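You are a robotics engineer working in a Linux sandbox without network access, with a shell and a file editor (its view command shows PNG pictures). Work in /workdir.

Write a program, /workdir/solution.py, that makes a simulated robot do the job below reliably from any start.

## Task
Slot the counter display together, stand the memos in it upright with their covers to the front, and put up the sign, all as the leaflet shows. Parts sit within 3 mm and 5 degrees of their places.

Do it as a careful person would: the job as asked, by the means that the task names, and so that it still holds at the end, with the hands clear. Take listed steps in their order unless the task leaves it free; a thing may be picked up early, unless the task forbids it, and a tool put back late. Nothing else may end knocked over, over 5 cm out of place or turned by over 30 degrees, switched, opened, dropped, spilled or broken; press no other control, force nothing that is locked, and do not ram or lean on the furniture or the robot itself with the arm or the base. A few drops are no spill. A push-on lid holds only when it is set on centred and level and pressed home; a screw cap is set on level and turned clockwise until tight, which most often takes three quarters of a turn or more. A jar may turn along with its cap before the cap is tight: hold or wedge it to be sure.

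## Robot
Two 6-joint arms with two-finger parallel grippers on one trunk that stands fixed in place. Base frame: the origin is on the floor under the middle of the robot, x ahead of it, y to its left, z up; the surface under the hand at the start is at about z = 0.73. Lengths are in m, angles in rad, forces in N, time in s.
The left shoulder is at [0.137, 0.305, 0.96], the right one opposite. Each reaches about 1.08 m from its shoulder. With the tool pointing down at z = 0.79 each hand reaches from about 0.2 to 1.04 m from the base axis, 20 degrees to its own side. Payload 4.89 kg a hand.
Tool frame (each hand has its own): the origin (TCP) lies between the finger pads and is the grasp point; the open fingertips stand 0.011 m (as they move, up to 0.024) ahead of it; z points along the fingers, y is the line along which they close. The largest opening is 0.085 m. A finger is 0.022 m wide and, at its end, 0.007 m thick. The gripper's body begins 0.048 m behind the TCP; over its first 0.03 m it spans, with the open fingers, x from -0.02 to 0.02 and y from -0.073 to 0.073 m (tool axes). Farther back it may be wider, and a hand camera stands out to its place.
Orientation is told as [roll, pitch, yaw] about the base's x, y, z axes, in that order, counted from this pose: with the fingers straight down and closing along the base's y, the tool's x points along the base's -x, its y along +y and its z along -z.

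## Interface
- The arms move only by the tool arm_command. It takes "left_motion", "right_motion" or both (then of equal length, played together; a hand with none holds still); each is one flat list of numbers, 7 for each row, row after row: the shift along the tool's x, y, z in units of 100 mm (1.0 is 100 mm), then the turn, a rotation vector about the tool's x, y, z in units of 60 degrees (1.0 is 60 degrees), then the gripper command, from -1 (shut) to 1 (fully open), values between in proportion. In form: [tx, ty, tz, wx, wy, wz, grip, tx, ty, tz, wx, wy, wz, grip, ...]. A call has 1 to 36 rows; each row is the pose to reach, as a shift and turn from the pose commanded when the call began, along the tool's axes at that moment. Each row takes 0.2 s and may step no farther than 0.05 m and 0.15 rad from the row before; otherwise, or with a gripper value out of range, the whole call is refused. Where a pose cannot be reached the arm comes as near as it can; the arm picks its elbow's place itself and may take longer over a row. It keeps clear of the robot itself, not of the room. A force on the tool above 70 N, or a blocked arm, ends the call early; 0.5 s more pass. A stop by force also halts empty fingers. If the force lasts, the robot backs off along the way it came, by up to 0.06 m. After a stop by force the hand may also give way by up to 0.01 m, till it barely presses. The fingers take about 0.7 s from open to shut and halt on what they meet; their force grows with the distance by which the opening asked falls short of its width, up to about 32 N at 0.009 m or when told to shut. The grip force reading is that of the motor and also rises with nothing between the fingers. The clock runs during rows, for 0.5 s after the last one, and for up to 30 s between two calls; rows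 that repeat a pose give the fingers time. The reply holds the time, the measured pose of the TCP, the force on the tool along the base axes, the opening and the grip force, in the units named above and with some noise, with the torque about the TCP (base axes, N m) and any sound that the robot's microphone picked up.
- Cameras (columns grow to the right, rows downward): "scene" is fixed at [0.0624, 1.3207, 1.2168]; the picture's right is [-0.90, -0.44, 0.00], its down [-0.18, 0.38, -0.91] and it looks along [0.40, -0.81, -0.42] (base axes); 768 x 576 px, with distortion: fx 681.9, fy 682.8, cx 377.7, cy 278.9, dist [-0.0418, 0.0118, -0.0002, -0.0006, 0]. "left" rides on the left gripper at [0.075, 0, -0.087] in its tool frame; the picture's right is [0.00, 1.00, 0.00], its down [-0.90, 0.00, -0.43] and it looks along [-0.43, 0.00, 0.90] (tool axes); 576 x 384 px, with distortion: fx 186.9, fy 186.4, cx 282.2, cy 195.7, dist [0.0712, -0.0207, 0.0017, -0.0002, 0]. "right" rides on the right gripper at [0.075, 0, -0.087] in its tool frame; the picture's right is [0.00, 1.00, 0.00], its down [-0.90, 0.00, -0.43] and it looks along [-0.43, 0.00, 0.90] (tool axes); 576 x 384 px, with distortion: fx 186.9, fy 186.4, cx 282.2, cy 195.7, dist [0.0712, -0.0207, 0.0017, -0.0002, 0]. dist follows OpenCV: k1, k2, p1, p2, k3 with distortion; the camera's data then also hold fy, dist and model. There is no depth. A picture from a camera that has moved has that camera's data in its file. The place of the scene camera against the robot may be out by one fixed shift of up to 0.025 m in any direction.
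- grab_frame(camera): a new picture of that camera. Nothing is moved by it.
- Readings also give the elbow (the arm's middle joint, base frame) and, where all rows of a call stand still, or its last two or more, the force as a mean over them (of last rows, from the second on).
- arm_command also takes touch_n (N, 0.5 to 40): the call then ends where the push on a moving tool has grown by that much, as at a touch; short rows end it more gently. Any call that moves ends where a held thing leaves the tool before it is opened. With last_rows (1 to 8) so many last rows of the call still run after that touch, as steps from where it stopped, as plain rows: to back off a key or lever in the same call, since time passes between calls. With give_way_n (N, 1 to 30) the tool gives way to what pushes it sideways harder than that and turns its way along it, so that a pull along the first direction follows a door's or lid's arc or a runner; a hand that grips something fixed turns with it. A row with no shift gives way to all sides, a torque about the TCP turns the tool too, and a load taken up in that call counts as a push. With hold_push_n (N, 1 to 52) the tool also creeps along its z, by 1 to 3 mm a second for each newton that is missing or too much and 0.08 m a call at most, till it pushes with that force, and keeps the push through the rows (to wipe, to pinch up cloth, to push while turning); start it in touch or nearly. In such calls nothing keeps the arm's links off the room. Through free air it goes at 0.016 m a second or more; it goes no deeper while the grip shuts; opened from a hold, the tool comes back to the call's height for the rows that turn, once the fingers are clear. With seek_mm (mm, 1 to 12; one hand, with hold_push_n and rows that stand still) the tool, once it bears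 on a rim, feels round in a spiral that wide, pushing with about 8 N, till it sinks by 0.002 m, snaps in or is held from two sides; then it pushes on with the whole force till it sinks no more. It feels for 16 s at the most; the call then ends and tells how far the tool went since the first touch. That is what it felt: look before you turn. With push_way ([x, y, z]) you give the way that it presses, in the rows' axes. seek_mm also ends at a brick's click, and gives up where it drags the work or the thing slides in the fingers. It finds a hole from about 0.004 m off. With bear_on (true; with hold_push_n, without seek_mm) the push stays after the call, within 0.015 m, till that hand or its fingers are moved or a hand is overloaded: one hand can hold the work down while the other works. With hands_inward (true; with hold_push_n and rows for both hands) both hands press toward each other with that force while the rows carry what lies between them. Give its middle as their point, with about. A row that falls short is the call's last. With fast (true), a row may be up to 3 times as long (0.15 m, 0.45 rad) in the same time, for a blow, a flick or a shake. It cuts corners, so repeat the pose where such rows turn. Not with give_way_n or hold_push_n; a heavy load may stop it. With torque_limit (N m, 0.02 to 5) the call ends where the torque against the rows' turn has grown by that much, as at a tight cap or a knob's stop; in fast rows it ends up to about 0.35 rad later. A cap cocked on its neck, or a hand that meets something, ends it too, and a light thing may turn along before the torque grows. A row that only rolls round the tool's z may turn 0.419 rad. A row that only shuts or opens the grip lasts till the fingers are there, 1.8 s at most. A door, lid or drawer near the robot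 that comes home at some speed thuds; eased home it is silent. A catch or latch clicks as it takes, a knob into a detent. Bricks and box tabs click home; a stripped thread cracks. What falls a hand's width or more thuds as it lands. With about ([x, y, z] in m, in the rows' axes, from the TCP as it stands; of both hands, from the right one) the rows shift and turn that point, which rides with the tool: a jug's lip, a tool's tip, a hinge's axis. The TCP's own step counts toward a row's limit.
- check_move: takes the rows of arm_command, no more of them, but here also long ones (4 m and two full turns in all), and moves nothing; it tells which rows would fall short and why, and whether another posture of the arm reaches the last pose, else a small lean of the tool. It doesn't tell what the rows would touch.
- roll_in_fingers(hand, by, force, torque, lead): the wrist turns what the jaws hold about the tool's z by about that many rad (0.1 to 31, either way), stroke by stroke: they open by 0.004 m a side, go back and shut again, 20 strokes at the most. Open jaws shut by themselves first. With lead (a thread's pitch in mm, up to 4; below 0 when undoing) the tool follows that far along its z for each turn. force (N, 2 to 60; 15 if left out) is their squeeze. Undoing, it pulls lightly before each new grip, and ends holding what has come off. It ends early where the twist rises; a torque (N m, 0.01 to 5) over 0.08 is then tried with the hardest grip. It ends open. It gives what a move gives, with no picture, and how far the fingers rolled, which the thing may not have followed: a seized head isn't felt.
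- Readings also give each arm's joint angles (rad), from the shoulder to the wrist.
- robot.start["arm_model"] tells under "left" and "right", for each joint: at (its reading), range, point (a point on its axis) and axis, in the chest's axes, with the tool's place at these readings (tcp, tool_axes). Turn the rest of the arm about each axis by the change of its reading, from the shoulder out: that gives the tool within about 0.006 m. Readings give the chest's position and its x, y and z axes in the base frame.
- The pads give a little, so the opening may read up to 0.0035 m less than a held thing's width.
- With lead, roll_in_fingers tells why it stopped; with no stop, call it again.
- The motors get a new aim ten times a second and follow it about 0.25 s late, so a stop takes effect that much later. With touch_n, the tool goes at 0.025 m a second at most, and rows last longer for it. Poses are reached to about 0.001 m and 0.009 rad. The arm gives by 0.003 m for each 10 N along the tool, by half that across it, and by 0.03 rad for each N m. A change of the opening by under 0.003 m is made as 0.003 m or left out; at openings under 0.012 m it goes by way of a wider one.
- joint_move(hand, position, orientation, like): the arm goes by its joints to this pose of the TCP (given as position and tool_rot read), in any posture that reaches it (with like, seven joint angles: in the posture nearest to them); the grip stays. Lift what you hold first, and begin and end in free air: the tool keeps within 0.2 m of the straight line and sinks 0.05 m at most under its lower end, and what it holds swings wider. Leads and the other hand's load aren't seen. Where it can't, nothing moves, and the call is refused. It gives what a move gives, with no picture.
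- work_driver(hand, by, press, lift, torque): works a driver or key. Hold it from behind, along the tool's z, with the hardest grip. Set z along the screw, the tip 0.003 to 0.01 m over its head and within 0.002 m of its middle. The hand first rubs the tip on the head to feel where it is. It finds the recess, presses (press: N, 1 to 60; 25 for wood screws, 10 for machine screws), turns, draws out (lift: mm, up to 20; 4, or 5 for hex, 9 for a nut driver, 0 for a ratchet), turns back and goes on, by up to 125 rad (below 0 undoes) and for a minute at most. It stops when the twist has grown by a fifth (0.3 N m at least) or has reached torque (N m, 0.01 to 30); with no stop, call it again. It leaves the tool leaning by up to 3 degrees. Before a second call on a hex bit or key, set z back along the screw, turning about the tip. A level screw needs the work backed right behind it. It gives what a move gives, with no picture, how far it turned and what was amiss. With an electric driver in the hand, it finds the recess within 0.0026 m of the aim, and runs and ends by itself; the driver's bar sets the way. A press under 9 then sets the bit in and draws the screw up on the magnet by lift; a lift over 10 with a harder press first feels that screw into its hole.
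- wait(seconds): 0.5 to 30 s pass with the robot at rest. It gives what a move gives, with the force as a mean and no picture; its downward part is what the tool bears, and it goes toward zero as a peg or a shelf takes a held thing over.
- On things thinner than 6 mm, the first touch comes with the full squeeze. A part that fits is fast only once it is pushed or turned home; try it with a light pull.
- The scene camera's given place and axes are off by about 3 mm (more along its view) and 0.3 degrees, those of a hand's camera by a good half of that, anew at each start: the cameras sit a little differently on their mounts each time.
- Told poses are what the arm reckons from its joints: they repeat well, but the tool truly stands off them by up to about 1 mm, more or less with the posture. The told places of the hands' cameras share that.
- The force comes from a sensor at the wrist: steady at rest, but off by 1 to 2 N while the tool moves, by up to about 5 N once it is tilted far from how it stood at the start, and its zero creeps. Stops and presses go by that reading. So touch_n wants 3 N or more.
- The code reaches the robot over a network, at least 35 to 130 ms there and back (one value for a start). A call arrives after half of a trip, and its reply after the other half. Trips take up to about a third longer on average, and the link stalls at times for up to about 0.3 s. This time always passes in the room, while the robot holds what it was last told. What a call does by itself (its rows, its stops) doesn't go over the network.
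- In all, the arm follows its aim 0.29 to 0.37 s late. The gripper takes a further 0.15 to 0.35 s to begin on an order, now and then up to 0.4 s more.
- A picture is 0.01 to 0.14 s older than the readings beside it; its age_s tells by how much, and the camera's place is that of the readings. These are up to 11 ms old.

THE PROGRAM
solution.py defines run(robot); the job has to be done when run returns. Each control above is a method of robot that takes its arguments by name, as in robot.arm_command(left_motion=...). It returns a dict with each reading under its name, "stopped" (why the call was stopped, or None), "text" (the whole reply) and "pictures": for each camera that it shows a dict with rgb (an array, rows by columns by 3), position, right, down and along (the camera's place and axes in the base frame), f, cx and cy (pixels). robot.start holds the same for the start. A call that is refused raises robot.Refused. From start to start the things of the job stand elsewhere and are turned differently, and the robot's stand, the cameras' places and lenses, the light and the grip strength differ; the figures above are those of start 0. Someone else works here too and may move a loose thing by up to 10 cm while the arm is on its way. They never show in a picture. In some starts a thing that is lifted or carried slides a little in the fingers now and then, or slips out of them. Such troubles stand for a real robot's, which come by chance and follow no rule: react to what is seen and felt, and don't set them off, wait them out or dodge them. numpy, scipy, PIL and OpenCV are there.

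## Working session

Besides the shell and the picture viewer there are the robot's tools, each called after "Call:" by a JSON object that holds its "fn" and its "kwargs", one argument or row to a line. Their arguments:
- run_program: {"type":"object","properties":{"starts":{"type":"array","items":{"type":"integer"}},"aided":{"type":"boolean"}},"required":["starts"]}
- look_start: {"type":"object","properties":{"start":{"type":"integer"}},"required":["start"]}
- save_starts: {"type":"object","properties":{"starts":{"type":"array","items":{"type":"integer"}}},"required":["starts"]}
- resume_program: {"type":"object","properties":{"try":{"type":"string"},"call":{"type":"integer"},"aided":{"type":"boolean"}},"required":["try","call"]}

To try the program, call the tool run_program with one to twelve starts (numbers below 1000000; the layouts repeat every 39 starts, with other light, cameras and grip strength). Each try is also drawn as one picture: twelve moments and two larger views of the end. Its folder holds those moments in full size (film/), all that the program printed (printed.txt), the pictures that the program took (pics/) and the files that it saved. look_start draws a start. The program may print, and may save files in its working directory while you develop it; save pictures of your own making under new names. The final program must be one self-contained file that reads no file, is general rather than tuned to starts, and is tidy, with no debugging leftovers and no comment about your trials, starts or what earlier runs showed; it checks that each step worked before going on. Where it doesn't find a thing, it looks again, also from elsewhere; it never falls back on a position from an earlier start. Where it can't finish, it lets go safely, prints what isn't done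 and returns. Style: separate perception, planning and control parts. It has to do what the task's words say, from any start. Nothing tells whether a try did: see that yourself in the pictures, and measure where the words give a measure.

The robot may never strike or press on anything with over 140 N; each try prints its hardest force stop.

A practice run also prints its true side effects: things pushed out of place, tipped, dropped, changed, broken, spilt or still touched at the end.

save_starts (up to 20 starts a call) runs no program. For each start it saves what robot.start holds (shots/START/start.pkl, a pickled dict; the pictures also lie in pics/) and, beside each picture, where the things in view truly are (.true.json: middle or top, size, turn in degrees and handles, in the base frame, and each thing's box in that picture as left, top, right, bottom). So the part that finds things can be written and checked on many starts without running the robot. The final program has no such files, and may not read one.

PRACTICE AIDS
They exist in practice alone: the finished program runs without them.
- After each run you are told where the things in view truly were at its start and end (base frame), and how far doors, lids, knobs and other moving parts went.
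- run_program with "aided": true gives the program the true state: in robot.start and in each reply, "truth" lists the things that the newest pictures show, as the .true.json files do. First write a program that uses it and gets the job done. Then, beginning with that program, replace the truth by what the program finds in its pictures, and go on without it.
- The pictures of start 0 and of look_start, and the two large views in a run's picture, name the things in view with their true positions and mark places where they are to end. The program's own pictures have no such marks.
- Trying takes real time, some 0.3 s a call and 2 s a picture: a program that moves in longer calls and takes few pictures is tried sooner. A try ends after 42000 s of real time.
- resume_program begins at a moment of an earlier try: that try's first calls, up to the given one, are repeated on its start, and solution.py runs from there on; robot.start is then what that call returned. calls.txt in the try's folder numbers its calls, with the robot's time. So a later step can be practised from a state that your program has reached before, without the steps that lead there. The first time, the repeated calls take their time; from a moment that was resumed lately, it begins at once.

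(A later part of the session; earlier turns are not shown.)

```bash
cd /workdir && ls && wc -l src/* && cat build.sh harness.py x_base.py
```

```text
__pycache__
build.sh
cam.py
dv.py
harness.py
leaf0.pkl
leaf1.pkl
lib0.py
lib1.py
meas.py
pics
runs
sheet.py
shots
solution.py
src
start0
t1.pkl
t1.py
t2.py
t3.py
t4.py
t5.py
tr.py
v
x_base.py
x_scan.py
  233 src/a_geometry.py
  220 src/b_kit.py
  233 src/c_vision.py
   82 src/d_survey.py
  133 src/e_scene.py
  183 src/f_planning.py
  115 src/g_control.py
  173 src/h_job.py
   85 src/kin.py
 1457 total
#!/bin/sh
# dev build (with notes and log); "final" strips the note lines and the harness
cd /workdir
if [ "$1" = final ]; then cat src/[a-z]_*.py | grep -v '^ *note(' > solution.py; else cat src/[a-z]_*.py harness.py > solution.py; fi
python3 -m py_compile solution.py && wc -l solution.py


import pickle as _pickle, traceback as _tb, time as _time
_run = run
class _Logged:
    def __init__(s, robot):
        s._r = robot; s.log = []; s.Refused = robot.Refused; s.start = robot.start; s._add('start', {}, robot.start)
    def _add(s, name, kw, r):
        r = dict(r)
        if r.get('pictures'): r['pictures'] = {c: {k: v for k, v in p.items() if k != 'rgb'} for c, p in r['pictures'].items()}
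        s.log.append((name, kw, r))
    def __getattr__(s, name):
        def call(**kw):
            r = getattr(s._r, name)(**kw); s._add(name, kw, r); return r
        return call
_NOTES = []
def note(*a):
    _NOTES.append(f'[{len(_ROBOT.log)-1}] ' + ' '.join(np.array2string(x, precision=2, suppress_small=True, max_line_width=200) if isinstance(x, np.ndarray) else f'{x:.2f}' if isinstance(x, float) else str(x) for x in a))
def run(robot):
    global _ROBOT
    _ROBOT = _Logged(robot); t = _time.time()
    try: _run(_ROBOT)
    except Exception: print(_tb.format_exc()[-700:])
    finally:
        note('real', _time.time() - t, 'cpu', _time.process_time())
        _pickle.dump(_ROBOT.log, open('log.pkl', 'wb')); open('notes.txt', 'w').write('\n'.join(_NOTES) + '\n')
def mm(T): t = twist(T); return np.r_[t[:3] * 1000, t[3:] / DEG]
def run(robot):
    J = Job(robot); J.survey(); rig, S, P = J.rig, J.scene, J.planner
    base = S.stands[BASE]; L = rig.hands[0]; L.asked = 0.06
    G = pointing((0, 0.0258, 0.072)); 
    if P.strain(L, (base.pose @ G)[None]) > P.strain(L, (base.pose @ G @ pose(turn=(0, 0, np.pi)))[None]): G = G @ pose(turn=(0, 0, np.pi))
    J.travel(L, shifted(base.pose @ G, 0.06 * UP)); rig.go(L, base.pose @ G, 0.01, touch_n=5); rig.grip(L, 0); note(L.opening, L.force)
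    rig.go(L, shifted(L.aim, 0.004 * UP)); note(L.force)
    goal = base.pose @ standing(0.0, 0.075, 0, 33 * DEG)
    note('gap', BASE.boxes.at(goal).gap(S.obstacles([base])))
    note(rig.go(L, shifted(goal @ G, 0.004 * UP), 0.008), L.force)
    rig.go(L, goal @ G); note(L.force); rig.grip(L, 0.06); rig.go(L, shifted(L.aim, 0.1 * UP)); base.local = goal
    S.track([rig.look(L)], base, spread(10, 10, 0, 0, 0, 5))
```

```bash
cd /workdir && cat src/a_geometry.py src/b_kit.py
```

```text
"""Slot the counter display together, stand the memos in it and put up the sign.

The file has five parts: geometry, the kit, perception, planning and control.
Lengths are in metres, except in the kit's drawings, which are in millimetres.
"""
import itertools
from collections import namedtuple
from functools import cached_property, lru_cache

import cv2
import numpy as np
from scipy.spatial.transform import Rotation

# ======================================================================================
# Geometry
# ======================================================================================

MM = 0.001
DEG = np.pi / 180
UP = np.array([0.0, 0.0, 1.0])
FINGERS_DOWN = np.diag([-1.0, 1.0, -1.0])
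inv = np.linalg.inv
norm = np.linalg.norm


def unit(v):
    v = np.asarray(v, float)
    return v / np.maximum(norm(v, axis=-1, keepdims=True), 1e-12)


def wrap(angle):
    return (angle + np.pi) % (2 * np.pi) - np.pi


def pose(place=(0, 0, 0), turn=(0, 0, 0)):
    """A 4 x 4 pose from a place and a rotation vector or matrix."""
    turn = np.asarray(turn, float)
    T = np.eye(4)
    T[:3, :3] = turn if turn.ndim == 2 else Rotation.from_rotvec(turn).as_matrix()
    T[:3, 3] = place
    return T


def standing(x, y, z, yaw=0.0):
    return pose((x, y, z), (0, 0, yaw))


def twist(T):
    """The shift and the rotation vector of a pose, as six numbers."""
    return np.r_[T[:3, 3], Rotation.from_matrix(T[:3, :3]).as_rotvec()]


def untwist(six):
    return pose(six[:3], six[3:])


def spread(x=0.0, y=0.0, z=0.0, roll=0.0, pitch=0.0, yaw=0.0):
    """How far a pose may be off, along and about its own axes, in millimetres and degrees."""
    return np.array([x * MM, y * MM, z * MM, roll * DEG, pitch * DEG, yaw * DEG])


def shifted(T, by):
    return pose(by) @ T


def carry(T, points):
    return np.asarray(points) @ T[:3, :3].T + T[:3, 3]


def heading(T):
    return np.arctan2(T[1, 0], T[0, 0])


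def line(start, end, step, turn_step=0.14):
    """Poses along the straight way from start (left out) to end."""
    shift = end[:3, 3] - start[:3, 3]
    turn = twist(inv(start) @ end)[3:]
    count = int(max(1, np.ceil(norm(shift) / step - 1e-6), np.ceil(norm(turn) / turn_step)))
    return [shifted(start @ pose(turn=turn * k / count), shift * k / count) for k in range(1, count + 1)]


class Boxes:
    """A set of oriented boxes: what hides things from a camera and what a hand must avoid."""

    def __init__(self, frames=(), halves=()):
        self.frames = np.array(frames, float).reshape(-1, 4, 4)
        self.halves = np.array(halves, float).reshape(-1, 3)

    @staticmethod
    def drawn(*spans):
        """Boxes given as (x0, x1, y0, y1, z0, z1) in millimetres."""
        spans = np.array(spans, float).reshape(-1, 3, 2) * MM
        return Boxes([pose(s.mean(1)) for s in spans], abs(spans[..., 1] - spans[..., 0]) / 2)

    @staticmethod
    def bars(starts, ends, across, halves):
        """Boxes that run from point to point, with the given half widths."""
        along = unit(ends - starts)
        side = unit(np.cross(along, across))
        frames = np.zeros(along.shape[:-1] + (4, 4))
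        frames[..., :3, :] = np.stack([np.cross(side, along), side, along, (starts + ends) / 2], -1)
        frames[..., 3, 3] = 1
        length = norm(ends - starts, axis=-1)[..., None] / 2
        return Boxes(frames, np.concatenate([np.broadcast_to(halves, length.shape[:-1] + (2,)), length], -1))

    @staticmethod
    def join(sets):
        sets = [Boxes()] + list(sets)
        return Boxes(np.concatenate([s.frames for s in sets]), np.concatenate([s.halves for s in sets]))

    def at(self, T):
        """These boxes at a pose, or at each of several poses."""
        frames = np.asarray(T).reshape(-1, 1, 4, 4) @ self.frames
        return Boxes(frames, np.tile(self.halves, (len(frames), 1)))

    def grown(self, by):
        return Boxes(self.frames, np.maximum(self.halves + by, 1e-5))

    def corners(self):
        signs = np.array(list(itertools.product((-1, 1), repeat=3)))
        local = signs * self.halves[:, None]
        return (local @ self.frames[:, :3, :3].transpose(0, 2, 1) + self.frames[:, None, :3, 3]).reshape(-1, 3)

    def gap(self, other, enough=0.05):
        """The least distance to other boxes (below zero where they overlap), up to enough."""
        apart = other.frames[None, :, :3, 3] - self.frames[:, None, :3, 3]
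        span = [(abs(b.frames[:, :3, :3]) @ b.halves[..., None])[..., 0] for b in (self, other)]
        i, j = np.nonzero((abs(apart) - span[0][:, None] - span[1][None]).max(-1) < enough)
        if not len(i):
            return enough
        a, b = self.frames[i, :3, :3].transpose(0, 2, 1), other.frames[j, :3, :3].transpose(0, 2, 1)
        crossed = np.cross(a[:, :, None], b[:, None]).reshape(-1, 9, 3)
        crossed = np.where(norm(crossed, axis=-1, keepdims=True) > 1e-3, unit(crossed), a[:, :1])
        axes = np.concatenate([a, b, crossed], 1)
        reach = (abs(axes @ a.transpose(0, 2, 1)) @ self.halves[i, :, None]
                 + abs(axes @ b.transpose(0, 2, 1)) @ other.halves[j, :, None])
        return min(enough, (abs(axes @ apart[i, j, :, None]) - reach).max(1).min())

    def hide(self, eye, points):
        """Which points are hidden from the eye by one of the boxes."""
        hidden = np.zeros(len(points), bool)
        rays = points - eye
        length = norm(rays, axis=1)
        for T, half in zip(self.frames, self.halves):
            middle = T[:3, 3] - eye
            ahead = rays @ middle / length
            near = np.nonzero((middle @ middle - ahead ** 2 < half @ half) & ~hidden)[0]
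            if len(near):
                origin, way = -middle @ T[:3, :3], rays[near] @ T[:3, :3] + 1e-12
                a, b = (-half - origin) / way, (half - origin) / way
                enter, leave = np.minimum(a, b).max(1), np.maximum(a, b).min(1)
                hidden[near] = (enter < leave) & (enter < 1) & (leave > 0)
        return hidden


class Arm:
    """Closed-form kinematics of one arm, in the posture that it has at the start."""

    JOINTS = [0, 1, 3, 4, 5, 6]
    LINK_HALVES = np.array([0.062, 0.06, 0.045, 0.045, 0.045, 0.042])

    def __init__(self, model, chest):
        point = np.array(model["point"])[self.JOINTS] + chest
        axis = unit(np.array(model["axis"])[self.JOINTS])
        tool = pose(np.array(model["tcp"]) + chest, np.array(model["tool_axes"]).T)
        side, along = axis[1], tool[:3, 2]
        self.limits = np.array(model["range"])[self.JOINTS]
        self.foot = point[0]
        self.hand = (tool[:3, 3] - point[4]) @ along
        wrist = tool[:3, 3] - self.hand * along
        self.upper, self.fore, self.link = (
            norm(np.cross(v, side)) for v in (point[2] - point[1], point[3] - point[2], wrist - point[3]))
        self.offset = (wrist - self.foot) @ side
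        ways = [UP, side, side, side, np.cross(along, side), along]
        self.signs = np.sign([a @ w for a, w in zip(axis, ways)])
        self.zero = np.array(model["at"])[self.JOINTS] - self.signs * self._angles(tool)

    def _angles(self, T):
        along = T[..., :3, 2]
        wrist = T[..., :3, 3] - self.hand * along - self.foot
        with np.errstate(invalid="ignore"):
            swing = (np.arctan2(wrist[..., 1], wrist[..., 0])
                     - np.arcsin(self.offset / norm(wrist[..., :2], axis=-1)))
            ahead = np.stack([np.cos(swing), np.sin(swing), 0 * swing], -1)
            side = np.cross(UP, ahead)
            link = unit(np.cross(along, side))
            end = wrist - self.link * link
            r, h = (end * ahead).sum(-1), end[..., 2]
            elbow = np.arccos((r * r + h * h - self.upper ** 2 - self.fore ** 2) / (2 * self.upper * self.fore))
        shoulder = np.arctan2(r, h) - np.arctan2(self.fore * np.sin(elbow), self.upper + self.fore * np.cos(elbow))
        pitch = np.arctan2((link * ahead).sum(-1), link[..., 2]) - shoulder - elbow
        lean = np.arctan2((along * side).sum(-1), (along * np.cross(side, link)).sum(-1))
        x = T[..., :3, 0]
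        roll = np.arctan2(-(x * np.cross(along, link)).sum(-1), -(x * link).sum(-1))
        return np.stack([swing, shoulder, elbow, pitch, lean, roll], -1)

    def joints(self, T):
        """The joint angles for tool poses; not a number where out of reach."""
        middle = self.limits.mean(1)
        return middle + wrap(self.zero + self.signs * self._angles(np.asarray(T)) - middle)

    def _chain(self, q):
        swing, shoulder, elbow, pitch, lean, roll = np.moveaxis((q - self.zero) * self.signs, -1, 0)[..., None]
        ahead = np.concatenate([np.cos(swing), np.sin(swing), 0 * swing], -1)
        side = np.cross(UP, ahead)
        upper, fore, link = (np.sin(a) * ahead + np.cos(a) * UP
                             for a in (shoulder, shoulder + elbow, shoulder + elbow + pitch))
        along = np.cos(lean) * np.cross(side, link) + np.sin(lean) * side
        x = -np.cos(roll) * link - np.sin(roll) * np.cross(along, link)
        bend = self.foot + self.upper * upper
        end = bend + self.fore * fore
        across = self.offset * side
        wrist = end + across + self.link * link
        return (self.foot + across, bend + across, bend, end, end + across, wrist), x, along

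    def tool(self, q):
        """The tool poses for joint angles."""
        chain, x, along = self._chain(q)
        T = np.zeros(q.shape[:-1] + (4, 4))
        T[..., :3, :] = np.stack([x, np.cross(along, x), along, chain[-1] + self.hand * along], -1)
        T[..., 3, 3] = 1
        return T

    def links(self, q):
        """The arm's links as boxes, for one posture or several."""
        chain, _, along = self._chain(q)
        points = np.stack(chain + (chain[-1] + 0.1 * along,), -2)
        starts, ends = points[..., :-1, :], points[..., 1:, :]
        beyond = unit(ends - starts) * self.LINK_HALVES[:, None]
        return Boxes.bars(starts - beyond, ends + beyond * [[1], [1], [1], [1], [1], [0]],
                          np.array([0.01, 0.02, 1.0]), np.c_[self.LINK_HALVES, self.LINK_HALVES])


# ======================================================================================
# The kit: shapes of its parts, and their places as the leaflet shows them.
# A part's frame: x along its face, y through it from front to back, z up from its foot.
# ======================================================================================

TABLE_Z = 0.73
X, Y, Z = np.eye(3)


class Shape:
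    """Solid boxes, sampled edges (each with the normals of its two faces) and coloured marks."""

    def __init__(self, name, *spans):
        self.name = name
        self.boxes = Boxes.drawn(*spans)
        self.edges = np.zeros((0, 4, 3))
        self.marks = []

    def edge(self, a, b, face, other_face, spacing=4.0):
        a, b = np.array(a, float), np.array(b, float)
        count = int(round(norm(b - a) / spacing))
        rows = [[(a + (b - a) * (k + 0.5) / count) * MM, unit(b - a), face, other_face] for k in range(count)]
        self.edges = np.concatenate([self.edges, np.reshape(rows, (-1, 4, 3))])
        return self

    def prism(self, outline, low, high, axis=1, spacing=4.0):
        """The edges of an anticlockwise outline that is drawn out along one axis."""
        def point(uv, w):
            return np.insert(np.array(uv, float), axis, w)

        ends = list(zip(outline, outline[1:] + outline[:1]))
        rims = [unit(point((b[1] - a[1], a[0] - b[0]), 0)) for a, b in ends]
        for k, (a, b) in enumerate(ends):
            for w, sign in ((low, -1), (high, 1)):
                self.edge(point(a, w), point(b, w), rims[k], point((0, 0), sign), spacing)
            if rims[k] @ rims[k - 1] < 0.8:
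                self.edge(point(a, low), point(a, high), rims[k], rims[k - 1], spacing)
        return self

    def block(self, x0, x1, y0, y1, z0, z1, spacing=4.0):
        return self.prism([(x0, z0), (x1, z0), (x1, z1), (x0, z1)], y0, y1, spacing=spacing)

    def mark(self, look, xs, ys, z, weight=1.0):
        """Points with this look from wherever they are seen (or seldom, with a weight below 0).

        A look is a colour, or "edge": one along x, or with a weight below 0 one along y.
        """
        self.marks.append((look, np.array(list(itertools.product(xs, ys, [z])), float) * MM, weight))
        return self


SLOTS_X = (-132, -44, 44, 132)
RAILS_YZ = ((-28.5, 12), (-9.5, 42), (9.5, 72), (28.5, 72))
POCKETS_X = (-88, 0, 88)
POCKETS_YZ = ((-19, 12), (0, 42), (19, 72))
SIGN_XYZ = (154, 0, 12)
COLUMNS = ("orange", "teal", "purple")


def base_shape():
    end, side, low, high, slot, wall, hole = 164, 44.3, -11.7, 7.3, 2.3, 36.8, 4.3
    shape = Shape("base", (-end, end, -side, side, 0, 12), (-end, end, low, side, 0, 42),
                  (-end, end, high, side, 0, 72))
    shape.prism([(-side, 0), (side, 0), (side, 72), (high, 72), (high, 42), (low, 42), (low, 12), (-side, 12)],
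                -end, end, axis=0, spacing=6)
    stairs = [(-wall, 12), (low, 12), (low, 42), (high, 42), (high, 72), (wall, 72)]
    for x in SLOTS_X:
        for (a, b), face in zip(zip(stairs, stairs[1:]), itertools.cycle((Z, -Y))):
            for sign in (-1, 1):
                shape.edge((x + sign * slot, *a), (x + sign * slot, *b), face, face, 2.5)
        for y, z in (stairs[0], stairs[-1]):
            shape.edge((x - 1, y, z), (x + 1, y, z), Z, Z, 1)
    x, y = SIGN_XYZ[:2]
    for sign in (-1, 1):
        shape.edge((x + sign * hole, y - 3, 42), (x + sign * hole, y + 3, 42), Z, Z, 1.5)
        shape.edge((x - 3, y + sign * hole, 42), (x + 3, y + sign * hole, 42), Z, Z, 1.5)
    along = range(-156, 157, 24)
    shape.mark("walnut", along, (14, 37), 72).mark("walnut", along, (-37, 0, 37), 12)
    shape.mark("walnut", along, (52,), 72, -0.4).mark("walnut", along, (-52,), 12, -0.4)
    shape.mark("walnut", (-172, 172), (14, 37), 72, -0.3).mark("walnut", (-172, 172), (-37, -14), 12, -0.3)
    return shape.mark("edge", along, (side,), 72, 0.6).mark("edge", along, (-side,), 12, 0.4)


def upright_shape():
    shape = Shape("upright", (-36.5, -26, -2, 2, 0, 28), (-36.5, -31, -2, 2, 0, 46), (-26, -7, -2, 2, 0, 58),
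                  (-20, -12, -2, 2, 0, 70), (-7, 36.5, -2, 2, 0, 88), (2, 36.5, -2, 2, 0, 106))
    shape.mark("birch", (-20, 0, 15, 30), (0,), 40).mark("birch", (5, 20, 32), (0,), 84)
    shape.mark("birch", (-46, 46), (0,), 40, -0.5).mark("edge", (8, 20, 32), (0,), 106, 0.6)
    return shape.prism([
        (-35.5, 0), (35.5, 0), (36.5, 1), (36.5, 104.3), (35, 106), (32.3, 106), (30.8, 104.3), (30.8, 88),
        (26.2, 88), (26.2, 104.3), (24.7, 106), (13.3, 106), (11.8, 104.3), (11.8, 88), (7.2, 88), (7.2, 103),
        (5.5, 105.7), (-6, 80), (-7.2, 74), (-7.2, 58), (-11.8, 58), (-11.8, 73), (-13.5, 75.7), (-25, 50),
        (-26.2, 44), (-26.2, 28), (-30.8, 28), (-30.8, 44.3), (-32.3, 46), (-35, 46), (-36.5, 44.3), (-36.5, 1),
    ], -2, 2, spacing=3)


def rail_shape(name, colour):
    outline = [(-144, 40), (-144, 1.5), (-142.5, 0)]
    for x in SLOTS_X:
        outline += [(x - 3.8, 0), (x - 2.3, 1.5), (x - 2.3, 20), (x + 2.3, 20), (x + 2.3, 1.5), (x + 3.8, 0)]
    shape = Shape(name, (-144, 144, -2, 2, 0, 40))
    shape.prism(outline + [(142.5, 0), (144, 1.5), (144, 40)], -2, 2, spacing=4.5)
    for sign in (-1, 1):
        shape.edge((sign * 144, -1, 40), (sign * 144, 1, 40), Z, sign * X, 0.7)
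    along = range(-135, 136, 30)
    shape.mark("edge", along, (0,), 40).mark(colour, along, (0,), 24, 3.0 if colour == "crimson" else 0.3)
    return shape.mark("crimson", (-155, 155), (0,), 24, -0.5)


def memo_shape():
    shape = Shape("memo", (-40.5, 40.5, -4, 4, 0, 127))
    shape.block(-35.5, 40.5, -4, 4, 0, 127)
    shape.mark("cover", (-25, 0, 30), (0,), 84).mark("cover", (-50, 50), (0,), 106, -0.4)
    shape.mark("edge", (-30, -10, 10, 33), (0,), 127).mark("plain", (-25, 0, 30), (0,), 127, 0.4)
    return shape.edge((40.5, -2.5, 127), (40.5, 2.5, 127), Z, X, 1)


def sign_shape():
    shape = Shape("sign", (-4, 4, -4, 4, 0, 122), (4, 54, -1, 1, 84, 120))
    shape.block(-4, 4, -4, 4, 0, 122, 3)
    return shape.block(4, 54, -1, 1, 84, 120, 3).mark("yellow", (15, 30, 45), (0,), 104)


def leaflet_shape():
    """An A3 sheet that leans back by 30 degrees on its stand."""
    slope, face = np.array([0, 0.5, 0.866]), np.array([0, -0.866, 0.5])
    shape = Shape("leaflet", (-210, 210, 10, 190, 0, 6))
    sheet = Boxes.bars(np.zeros((1, 3)), 300 * MM * slope[None], X, np.array([210, 2]) * MM).at(pose(-3 * MM * face))
    shape.boxes = Boxes.join([shape.boxes, sheet])
    corners = [-210 * X, 210 * X, 210 * X + 297 * slope, -210 * X + 297 * slope]
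    for a, b in zip(corners, corners[1:] + corners[:1]):
        shape.edge(a, b, face, face, 8)
    panels = (-165, -135, -65, -35, 35, 65, 135, 165)
    for xs, up, weight in ((panels, 218, 1), (panels, 135, 1), ((-130, -100, -75, 20, 90, 160), 48, 1),
                           ((-200, -185, -25, -5, 200), 48, -0.7), ((-203, -100, 0, 97, 203), 135, -0.7)):
        shape.mark("dark", xs, (up * slope[1],), up * slope[2], weight)
    return shape.mark("edge", range(-200, 201, 40), (297 * slope[1],), 297 * slope[2])


def rack_shape(name, *spans):
    shape = Shape(name, *spans)
    for span in spans:
        x0, x1, y0, y1, _, top = span
        shape.block(*span, spacing=6).mark("wood", (x0 + 8, 0, x1 - 8), (y0 + 8, y1 - 8), top, 0.5)
    return shape


BASE, UPRIGHT, MEMO, SIGN, LEAFLET = base_shape(), upright_shape(), memo_shape(), sign_shape(), leaflet_shape()
NAME_RAIL, RAIL = rail_shape("name rail", "crimson"), rail_shape("rail", "plain")
UPRIGHT_RACK = rack_shape("upright rack", (-31, 31, -76.4, 76.4, 0, 22.6), (-20, 20, -112, -76.4, 0, 30))
RAIL_RACK = rack_shape("rail rack", (-108.5, 108.5, -70, 70, 0, 17))
LONG_RACK = rack_shape("long memo rack", (-29.4, 29.4, -102, 102, 0, 30))
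SHORT_RACK = rack_shape("short memo rack", (-29.4, 29.4, -81, 81, 0, 30))

RACK_PLAY = {UPRIGHT: spread(0.8, 0.4, 0.1, 1.2, 0.1, 0.3), SIGN: spread(0.7, 0.7, 0.3, 2.5, 2.5, 4),
             NAME_RAIL: spread(1, 0.4, 0.1, 2, 0.03, 0.2), RAIL: spread(1, 0.4, 0.1, 2, 0.03, 0.2),
             MEMO: spread(1, 0.6, 0.1, 1.2, 0.1, 0.5)}
RACK_SEATS = {
    UPRIGHT_RACK: [(UPRIGHT, standing(0, y * MM, 6 * MM)) for y in (60, 20, -20, -60)]
    + [(SIGN, standing(0, -96.5 * MM, 8.5 * MM, -90 * DEG))],
    RAIL_RACK: [(NAME_RAIL if y < -50 else RAIL, standing(0, y * MM, 6 * MM)) for y in (-54, -18, 18, 54)],
    LONG_RACK: [(MEMO, standing(0, y * MM, 6 * MM)) for y in (-84, -42, 0, 42, 84)],
    SHORT_RACK: [(MEMO, standing(0, y * MM, 6 * MM)) for y in (-63, -21, 21, 63)],
}


WIDEST = 0.085
CAMERA_PLACE = np.array([0.075, 0, -0.087])


def finger_tip(opening):
    """How far the fingertips stand ahead of the TCP, in millimetres."""
    return 24 - 57 + np.sqrt(57 ** 2 - (opening / MM / 2 - 6.2) ** 2)


def gripper_boxes(opening, with_camera=True):
    """The gripper in the tool frame."""
    w, tip = opening / MM / 2, finger_tip(opening)
    spans = [(-20, 20, -25, 25, -75, -48), (-30, 30, -43, 43, -95, -68), (-39, 39, -39, 39, -145, -88),
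             (-57, -28, -18, 18, -120, -78)]
    if with_camera:
        spans += [(30, 101, -16, 16, -132, -96), (78, 96, -16, 16, -96, -82)]
    starts, ends, halves = [], [], []
    for s in (-1, 1):
        spans += [(-11, 11, s * w, s * (w + 6.5), tip - 37.5, tip),
                  (-7.5, 7.5, s * w, s * (w + 13.3), tip - 45, tip - 6)]
        inner, outer = (0, s * (w + 7), tip - 44), (0, s * (w + 24), tip - 50)
        starts += [inner, outer, inner]
        ends += [(0, s * 13, -77), (0, s * (58 + w / 4), -72 - w / 2.5), outer]
        halves += [(19.5, 7), (14, 7.5), (8, 6)]
    starts, ends = np.array(starts) * MM, np.array(ends) * MM
    beyond = unit(ends - starts) * 6 * MM
    return Boxes.join([Boxes.drawn(*spans), Boxes.bars(starts - beyond, ends + beyond, X, np.array(halves) * MM)])


class Body:
    """A thing in the room: its shape, its pose on whatever carries it, and its play about its seat there."""

    def __init__(self, shape, local, parent=None, play=None):
        self.shape, self.local, self.parent = shape, local, parent
        self.seat, self.play = local, play
        self.colour = None

    @property
    def pose(self):
        return self.local if self.parent is None else self.parent.pose @ self.local

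    @property
    def boxes(self):
        return self.shape.boxes.at(self.pose)

    def lineage(self):
        return [self] + (self.parent.lineage() if self.parent else [])

    def hand_to(self, parent, play, seat=None):
        """Change what carries this body, leaving it where it is."""
        self.local = self.pose if parent is None else inv(parent.pose) @ self.pose
        self.parent, self.play, self.seat = parent, play, self.local if seat is None else seat
```

```bash
cd /workdir && cat src/c_vision.py src/d_survey.py
```

```text
# ======================================================================================
# Perception
# ======================================================================================

class Mount:
    """The correction to a camera's told pose, and how well it is known."""

    def __init__(self, doubt):
        self.local = np.eye(4)
        self.doubt = np.diag(doubt ** 2)


class View:
    """One picture with its camera, and the robot's own parts as they stood when it was taken."""

    def __init__(self, picture, mount, robot_boxes):
        axes = np.array([picture["right"], picture["down"], picture["along"]], float).T
        self.told = pose(picture["position"], Rotation.from_matrix(axes).as_matrix())
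        self.focal = np.array([picture["f"], picture.get("fy", picture["f"])], float)
        self.centre = np.array([picture["cx"], picture["cy"]], float)
        self.dist = np.array(picture.get("dist", np.zeros(5)), float)
        self.mount, self.robot_boxes = mount, robot_boxes
        self.rgb = np.asarray(picture["rgb"], np.uint8)
        self.size = np.array(self.rgb.shape[1::-1])
        self.corner = 1.05 * norm(self.size / 2 / self.focal)
        mix = np.array([[0.3, 0.5, 0.2], [1.0, -1.0, 0.0], [0.4, 0.4, -0.8]], np.float32)
        self.tones = cv2.transform(np.log(self.rgb.astype(np.float32) + 25), mix)
        self.tones[..., 1:] = cv2.GaussianBlur(self.tones[..., 1:], (0, 0), 0.6)

    @property
    def pose(self):
        return self.told @ self.mount.local

    @cached_property
    def hues(self):
        """Lightness, red over green and yellow over blue, as logarithms, with the bright parts as white."""
        logs = np.log(self.rgb.astype(np.float32) + 8)
        light = logs.mean(2)
        white = (light >= np.percentile(light, 60)) & (self.rgb.max(2) < 250)
        cast = np.median((logs - light[..., None])[white], 0) if white.any() else 0
        mix = np.array([[1 / 3, 1 / 3, 1 / 3], [1, -1, 0], [0.5, 0.5, -1]], np.float32)
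        return cv2.transform(logs - np.float32(cast + np.percentile(light, 85)), mix)

    def project(self, points):
        """The pixels of points; far outside the picture for those that are out of view."""
        T = self.pose
        q = (points - T[:3, 3]) @ T[:3, :3]
        depth = np.maximum(q[..., 2], 1e-4)
        x, y = q[..., 0] / depth, q[..., 1] / depth
        r = x * x + y * y
        k1, k2, p1, p2, k3 = self.dist
        scale = 1 + r * (k1 + r * (k2 + r * k3))
        bent = np.stack([x * scale + 2 * p1 * x * y + p2 * (r + 2 * x * x),
                         y * scale + p1 * (r + 2 * y * y) + 2 * p2 * x * y], -1)
        return np.where(r[..., None] < self.corner ** 2, bent * self.focal + self.centre, -1000.0)

    def inside(self, pixels, margin=3):
        return ((pixels > margin) & (pixels < self.size - 1 - margin)).all(-1)

    def sees(self, points, boxes):
        """Which points are in the picture and hidden neither by the boxes nor by the robot."""
        seen = self.inside(self.project(points))
        for hiding in (self.robot_boxes, boxes):
            seen[seen] = ~hiding.hide(self.pose[:3, 3], points[seen])
        return seen

    @staticmethod
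    def sample(image, pixels):
        grid = pixels.astype(np.float32).reshape(len(pixels), -1, 2)
        values = cv2.remap(image, grid[..., 0], grid[..., 1], cv2.INTER_LINEAR, borderMode=cv2.BORDER_REPLICATE)
        return values.reshape(pixels.shape[:-1] + image.shape[2:])


class Trace:
    """The edge samples of one body that one view can see, and what the picture shows across them."""

    STEP = 0.5
    FAINT = 0.05

    def __init__(self, view, body, hiding):
        self.view, self.body = view, body
        T = body.pose
        edges = body.shape.edges
        points = carry(T, edges[:, 0])
        sight = unit(view.pose[:3, 3] - points)
        turned = edges[:, 1:] @ T[:3, :3].T
        facing = (turned[:, 1:] * sight[:, None]).sum(-1).max(1) > 0.03
        facing &= abs((turned[:, 0] * sight).sum(-1)) < 0.99
        facing[facing] = view.sees(points[facing] + 0.001 * sight[facing], hiding)
        self.edges = edges[facing]

    def look(self, reach):
        """Project the samples, and measure the contrast along each one's normal, so many pixels far."""
        view, T = self.view, self.body.pose
        self.points = carry(T, self.edges[:, 0])
        self.pixels = view.project(self.points)
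        slopes = (view.project(self.points[:, None] + 1e-4 * np.eye(3)) - self.pixels[:, None]) / 1e-4
        along = unit(np.einsum("ni,nij->nj", self.edges[:, 1] @ T[:3, :3].T, slopes))
        self.normal = along[:, ::-1] * (1, -1)
        self.gain = np.einsum("nij,nj->ni", slopes, self.normal)
        offsets = np.arange(-reach - 1.5, reach + 1.6, self.STEP)
        across = self.pixels[:, None] + offsets[:, None] * self.normal[:, None]
        tones = sum(view.sample(view.tones, across + side * along[:, None]) for side in (-0.8, 0, 0.8)) / 3
        tones = tones[:, 2:] + 2 * tones[:, 1:-1] + tones[:, :-2]
        self.contrast = norm(tones[:, 2:] - tones[:, :-2], axis=-1) / 4
        self.offsets = offsets[2:-2]

    def peaks(self):
        c = self.contrast
        top = (c[:, 1:-1] >= c[:, :-2]) & (c[:, 1:-1] > c[:, 2:])
        bend = np.maximum(2 * c[:, 1:-1] - c[:, :-2] - c[:, 2:], 1e-9)
        at = self.offsets[1:-1] + self.STEP * np.clip((c[:, 2:] - c[:, :-2]) / (2 * bend), -0.5, 0.5)
        strength = c[:, 1:-1] ** 2 / (c[:, 1:-1] ** 2 + self.FAINT ** 2)
        return at, strength * top

    def nearest(self, width):
        """For each sample the offset of the likeliest edge in the picture, and the trust in it."""
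        at, strength = self.peaks()
        trust = strength * np.exp(-0.5 * (at / width) ** 2)
        pick = np.arange(len(at)), trust.argmax(1)
        return at[pick], trust[pick]

    def rewards(self, width):
        """For each sample and each offset, how near a clear edge it lies."""
        strength = self.peaks()[1].astype(np.float32)
        table = strength.copy()
        for k in range(1, min(int(2.5 * width / self.STEP) + 1, strength.shape[1])):
            fade = np.float32(np.exp(-0.5 * (k * self.STEP / width) ** 2))
            table[:, k:] = np.maximum(table[:, k:], fade * strength[:, :-k])
            table[:, :-k] = np.maximum(table[:, :-k], fade * strength[:, k:])
        return table

    def leverage(self, frame):
        """Pixels along each normal for a shift along, and a turn about, the axes of a frame."""
        R = frame[:3, :3]
        return np.c_[self.gain @ R, np.cross(self.points - frame[:3, 3], self.gain) @ R]


Match = namedtuple("Match", "share count")


class Fitter:
    """Moves bodies, and corrects cameras, until the bodies' edges lie on those in the pictures."""

    def __init__(self, bodies):
        self.bodies = bodies

    def traces(self, views, bodies):
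        shown = list(dict.fromkeys(list(self.bodies) + list(bodies)))
        boxes = {b: b.boxes for b in shown}
        traces = []
        for body in bodies:
            hiding = Boxes.join(boxes[b].grown(-0.0004 if b is body else 0.0002) for b in shown)
            traces += [Trace(view, body, hiding) for view in views]
        return [t for t in traces if len(t.edges)]

    def match(self, views, bodies):
        """The share of the bodies' visible edges that the pictures bear out, and their number."""
        trust = [np.zeros(0)]
        for trace in self.traces(views, bodies):
            trace.look(2)
            trust.append(trace.nearest(0.8)[1])
        trust = np.concatenate(trust)
        return Match(trust.sum() / max(len(trust), 1), len(trust))

    def search(self, views, bodies, mover, span, pivot=np.eye(4), tries=6000):
        """Shift and turn the mover, within the span, to where the bodies' edges fit best."""
        traces = self.traces(views, bodies)
        if not traces:
            return
        free = np.nonzero(span)[0]
        levers = []
        for trace in traces:
            trace.look(1)
            frame = trace.view.pose if isinstance(mover, Mount) else mover.pose @ pivot
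            levers.append(trace.leverage(frame)[:, free] * span[free] * (-1 if isinstance(mover, Mount) else 1))
        lever = np.concatenate(levers)
        pixels = np.maximum(np.percentile(abs(lever), 85, axis=0), 0.3)
        step = max(0.7, (np.prod(2 * pixels + 1) / tries) ** (1 / len(free)))
        reach = int(min(60, np.percentile(abs(lever).sum(1), 95) + 3))
        tables = []
        for trace in traces:
            trace.look(reach)
            tables.append(trace.rewards(0.75 * step))
        table = np.concatenate(tables)
        table = np.pad(table - table.mean(1, keepdims=True), ((0, 0), (1, 1)))
        grid = np.array(list(itertools.product(*(np.linspace(-1, 1, 2 * int(np.ceil(p / step)) + 1) for p in pixels))))
        rows = np.arange(0, len(table), max(1, len(table) // 1200))
        index = (grid @ lever[rows].T / Trace.STEP + table.shape[1] / 2).astype(np.int32)
        score = table[rows, np.clip(index, 0, table.shape[1] - 1)].sum(1)
        move = np.zeros(6)
        move[free] = grid[np.argmax(score * (1 - 0.03 * (grid ** 2).sum(1)))] * span[free]
        mover.local = mover.local @ pivot @ untwist(move) @ inv(pivot)
        if step > 1.0:
            finer = np.zeros(6)
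            finer[free] = span[free] * np.minimum(1, 1.6 * step / pixels)
            self.search(views, bodies, mover, finer, pivot, tries)

    def refine(self, views, bodies, movers, homes=None, widths=(1.5, 1.0, 0.7, 0.7)):
        """Least squares over the movers (bodies or mounts), each with a spread or a covariance.

        The spread counts from a mover's entry in homes, or else from where it is now.
        Returns each mover's covariance.
        """
        homes = {m: (homes or {}).get(m, m.local) for m in movers}
        slots = {m: slice(6 * k, 6 * k + 6) for k, m in enumerate(movers)}
        prior = np.zeros((6 * len(movers),) * 2)
        for mover, doubt in movers.items():
            doubt = np.diag(doubt ** 2) if doubt.ndim == 1 else doubt
            prior[slots[mover], slots[mover]] = inv(doubt + 1e-14 * np.eye(6))
        traces = self.traces(views, bodies)
        for width in widths:
            normal = prior.copy()
            pull = -prior @ np.concatenate([twist(inv(homes[m]) @ m.local) for m in movers])
            for trace in traces:
                trace.look(3)
                offset, trust = trace.nearest(width)
                lever = np.zeros((len(offset), len(pull)))
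                for mover in trace.body.lineage():
                    if mover in slots:
                        lever[:, slots[mover]] = trace.leverage(mover.pose)
                if trace.view.mount in slots:
                    lever[:, slots[trace.view.mount]] = -trace.leverage(trace.view.pose)
                weighted = lever.T * trust / 0.6 ** 2
                normal += weighted @ lever
                pull += weighted @ offset
            step = np.linalg.solve(normal, pull)
            for mover in movers:
                mover.local = mover.local @ untwist(step[slots[mover]])
        doubts = inv(normal)
        return {m: doubts[slots[m], slots[m]] for m in movers}


def ramp(value, low, high):
    return np.clip((value - low) / (high - low), 0, 1)


def colour_shares(hues):
    """How much each pixel looks like each of the kit's colours, from 0 to 1."""
    light, red, yellow = np.moveaxis(hues, -1, 0)
    wood = ramp(yellow, 0.1, 0.2) * ramp(red, 0.02, 0.1) * ramp(red + yellow, 1.0, 0.8)
    teal, purple = ramp(red, -0.1, -0.3), ramp(yellow, -0.1, -0.22) * ramp(red, -0.1, 0.0)
    orange = ramp(red + yellow, 0.65, 0.85) * ramp(yellow, 0.2, 0.35) * ramp(red, 0.2, 0.3)
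    return {"wood": wood, "walnut": wood * ramp(light, 0.15, -0.45), "birch": wood * ramp(light, -1.0, -0.6),
            "teal": teal, "purple": purple, "orange": orange, "cover": np.maximum.reduce([teal, purple, orange]),
            "crimson": ramp(red - yellow, 0.35, 0.6) * ramp(red, 0.4, 0.6), "yellow": ramp(yellow - red, 0.35, 0.6),
            "plain": ramp(np.hypot(red, yellow), 0.25, 0.12), "dark": ramp(light, -0.2, -0.6)}


class Survey:
    """What several views agree on at each spot of level planes over the table."""

    CELL = 0.004

    def __init__(self, views, low, high):
        self.views, self.layers = views, {}
        self.low = np.array(low[:2], float)
        self.size = 2 * np.ceil((np.array(high[:2]) - self.low) / self.CELL / 2).astype(int)

    def layer(self, height):
        level = round(height / self.CELL)
        if level not in self.layers:
            spots = self.low + (2 * np.stack(np.indices(self.size // 2), -1) + 0.5) * self.CELL
            points = np.insert(spots, 2, TABLE_Z + level * self.CELL, axis=-1)
            sums, weights = {}, 0.1
            for view in self.views:
                looks, weight = self._looks(view, points)
                sums = {name: sums.get(name, 0) + weight * look for name, look in looks.items()}
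                weights = weights + weight
            self.layers[level] = {name: (total / weights).astype(np.float32) for name, total in sums.items()}
        return self.layers[level]

    def _looks(self, view, points):
        def to_cells(image):
            return cv2.resize(image, tuple(self.size[::-1].tolist()), interpolation=cv2.INTER_AREA)

        sight = view.pose[:3, 3] - points
        seen = view.sees(points.reshape(-1, 3), Boxes()).reshape(points.shape[:2])
        sharp = np.minimum(1, view.focal[0] * 0.0025 * sight[..., 2] / (sight ** 2).sum(-1)).clip(0) ** 2
        weight = to_cells(cv2.erode(seen.astype(np.float32), np.ones((3, 3))) * sharp)
        fine = cv2.resize(view.project(points).astype(np.float32), None, fx=4, fy=4)
        hues = view.sample(view.hues, fine)
        dx, dy = (cv2.Sobel(hues, cv2.CV_32F, *order, scale=1 / 8) for order in ((0, 1), (1, 0)))
        xx, yy, xy = (cv2.GaussianBlur((a * b).sum(-1), (0, 0), 1.0) for a, b in ((dx, dx), (dy, dy), (dx, dy)))
        energy = xx + yy + 0.04 ** 2
        looks = {"cos": to_cells((yy - xx) / energy), "sin": to_cells(-2 * xy / energy)}
        return {**colour_shares(to_cells(hues)), **looks}, weight

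    def places(self, members, count, yaws=np.arange(0, 360, 4) * DEG):
        """The likeliest poses, each with its score, of a group of (shape, pose within the group)."""
        marks = [(look, carry(T, points), weight / len(points), heading(T))
                 for shape, T in members for look, points, weight in shape.marks]
        total = sum(max(weight, 0) * len(points) for _, points, weight, _ in marks)
        pad = int(max(norm(points[:, :2], axis=1).max() for _, points, _, _ in marks) / self.CELL) + 2
        found = []
        for yaw in yaws:
            score = np.zeros(self.size, np.float32)
            for look, points, weight, turn in marks:
                layer, twice = self.layer(points[0, 2]), 2 * (yaw + turn)
                image = layer[look] if look != "edge" else cv2.addWeighted(
                    layer["cos"], np.cos(twice), layer["sin"], np.sin(twice), 0)
                image = cv2.copyMakeBorder(image * np.float32(weight / total), *[pad] * 4, cv2.BORDER_CONSTANT)
                for i, j in np.round(carry(standing(0, 0, 0, yaw), points)[:, :2] / self.CELL).astype(int) + pad:
                    score += image[i:i + self.size[0], j:j + self.size[1]]
            peaks = np.argwhere((score == cv2.dilate(score, np.ones((7, 7)))) & (score > 0.6 * score.max()))
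            found += [(score[tuple(at)], *(self.low + at * self.CELL), yaw) for at in peaks]
        best = []
        for score, x, y, yaw in sorted(found, reverse=True):
            if all(np.hypot(x - b[1], y - b[2]) > 0.025 or abs(wrap(yaw - b[3])) > 15 * DEG for b in best):
                best.append((score, x, y, yaw))
            if len(best) == count:
                break
        return [(score, standing(x, y, TABLE_Z, yaw)) for score, x, y, yaw in best]
```

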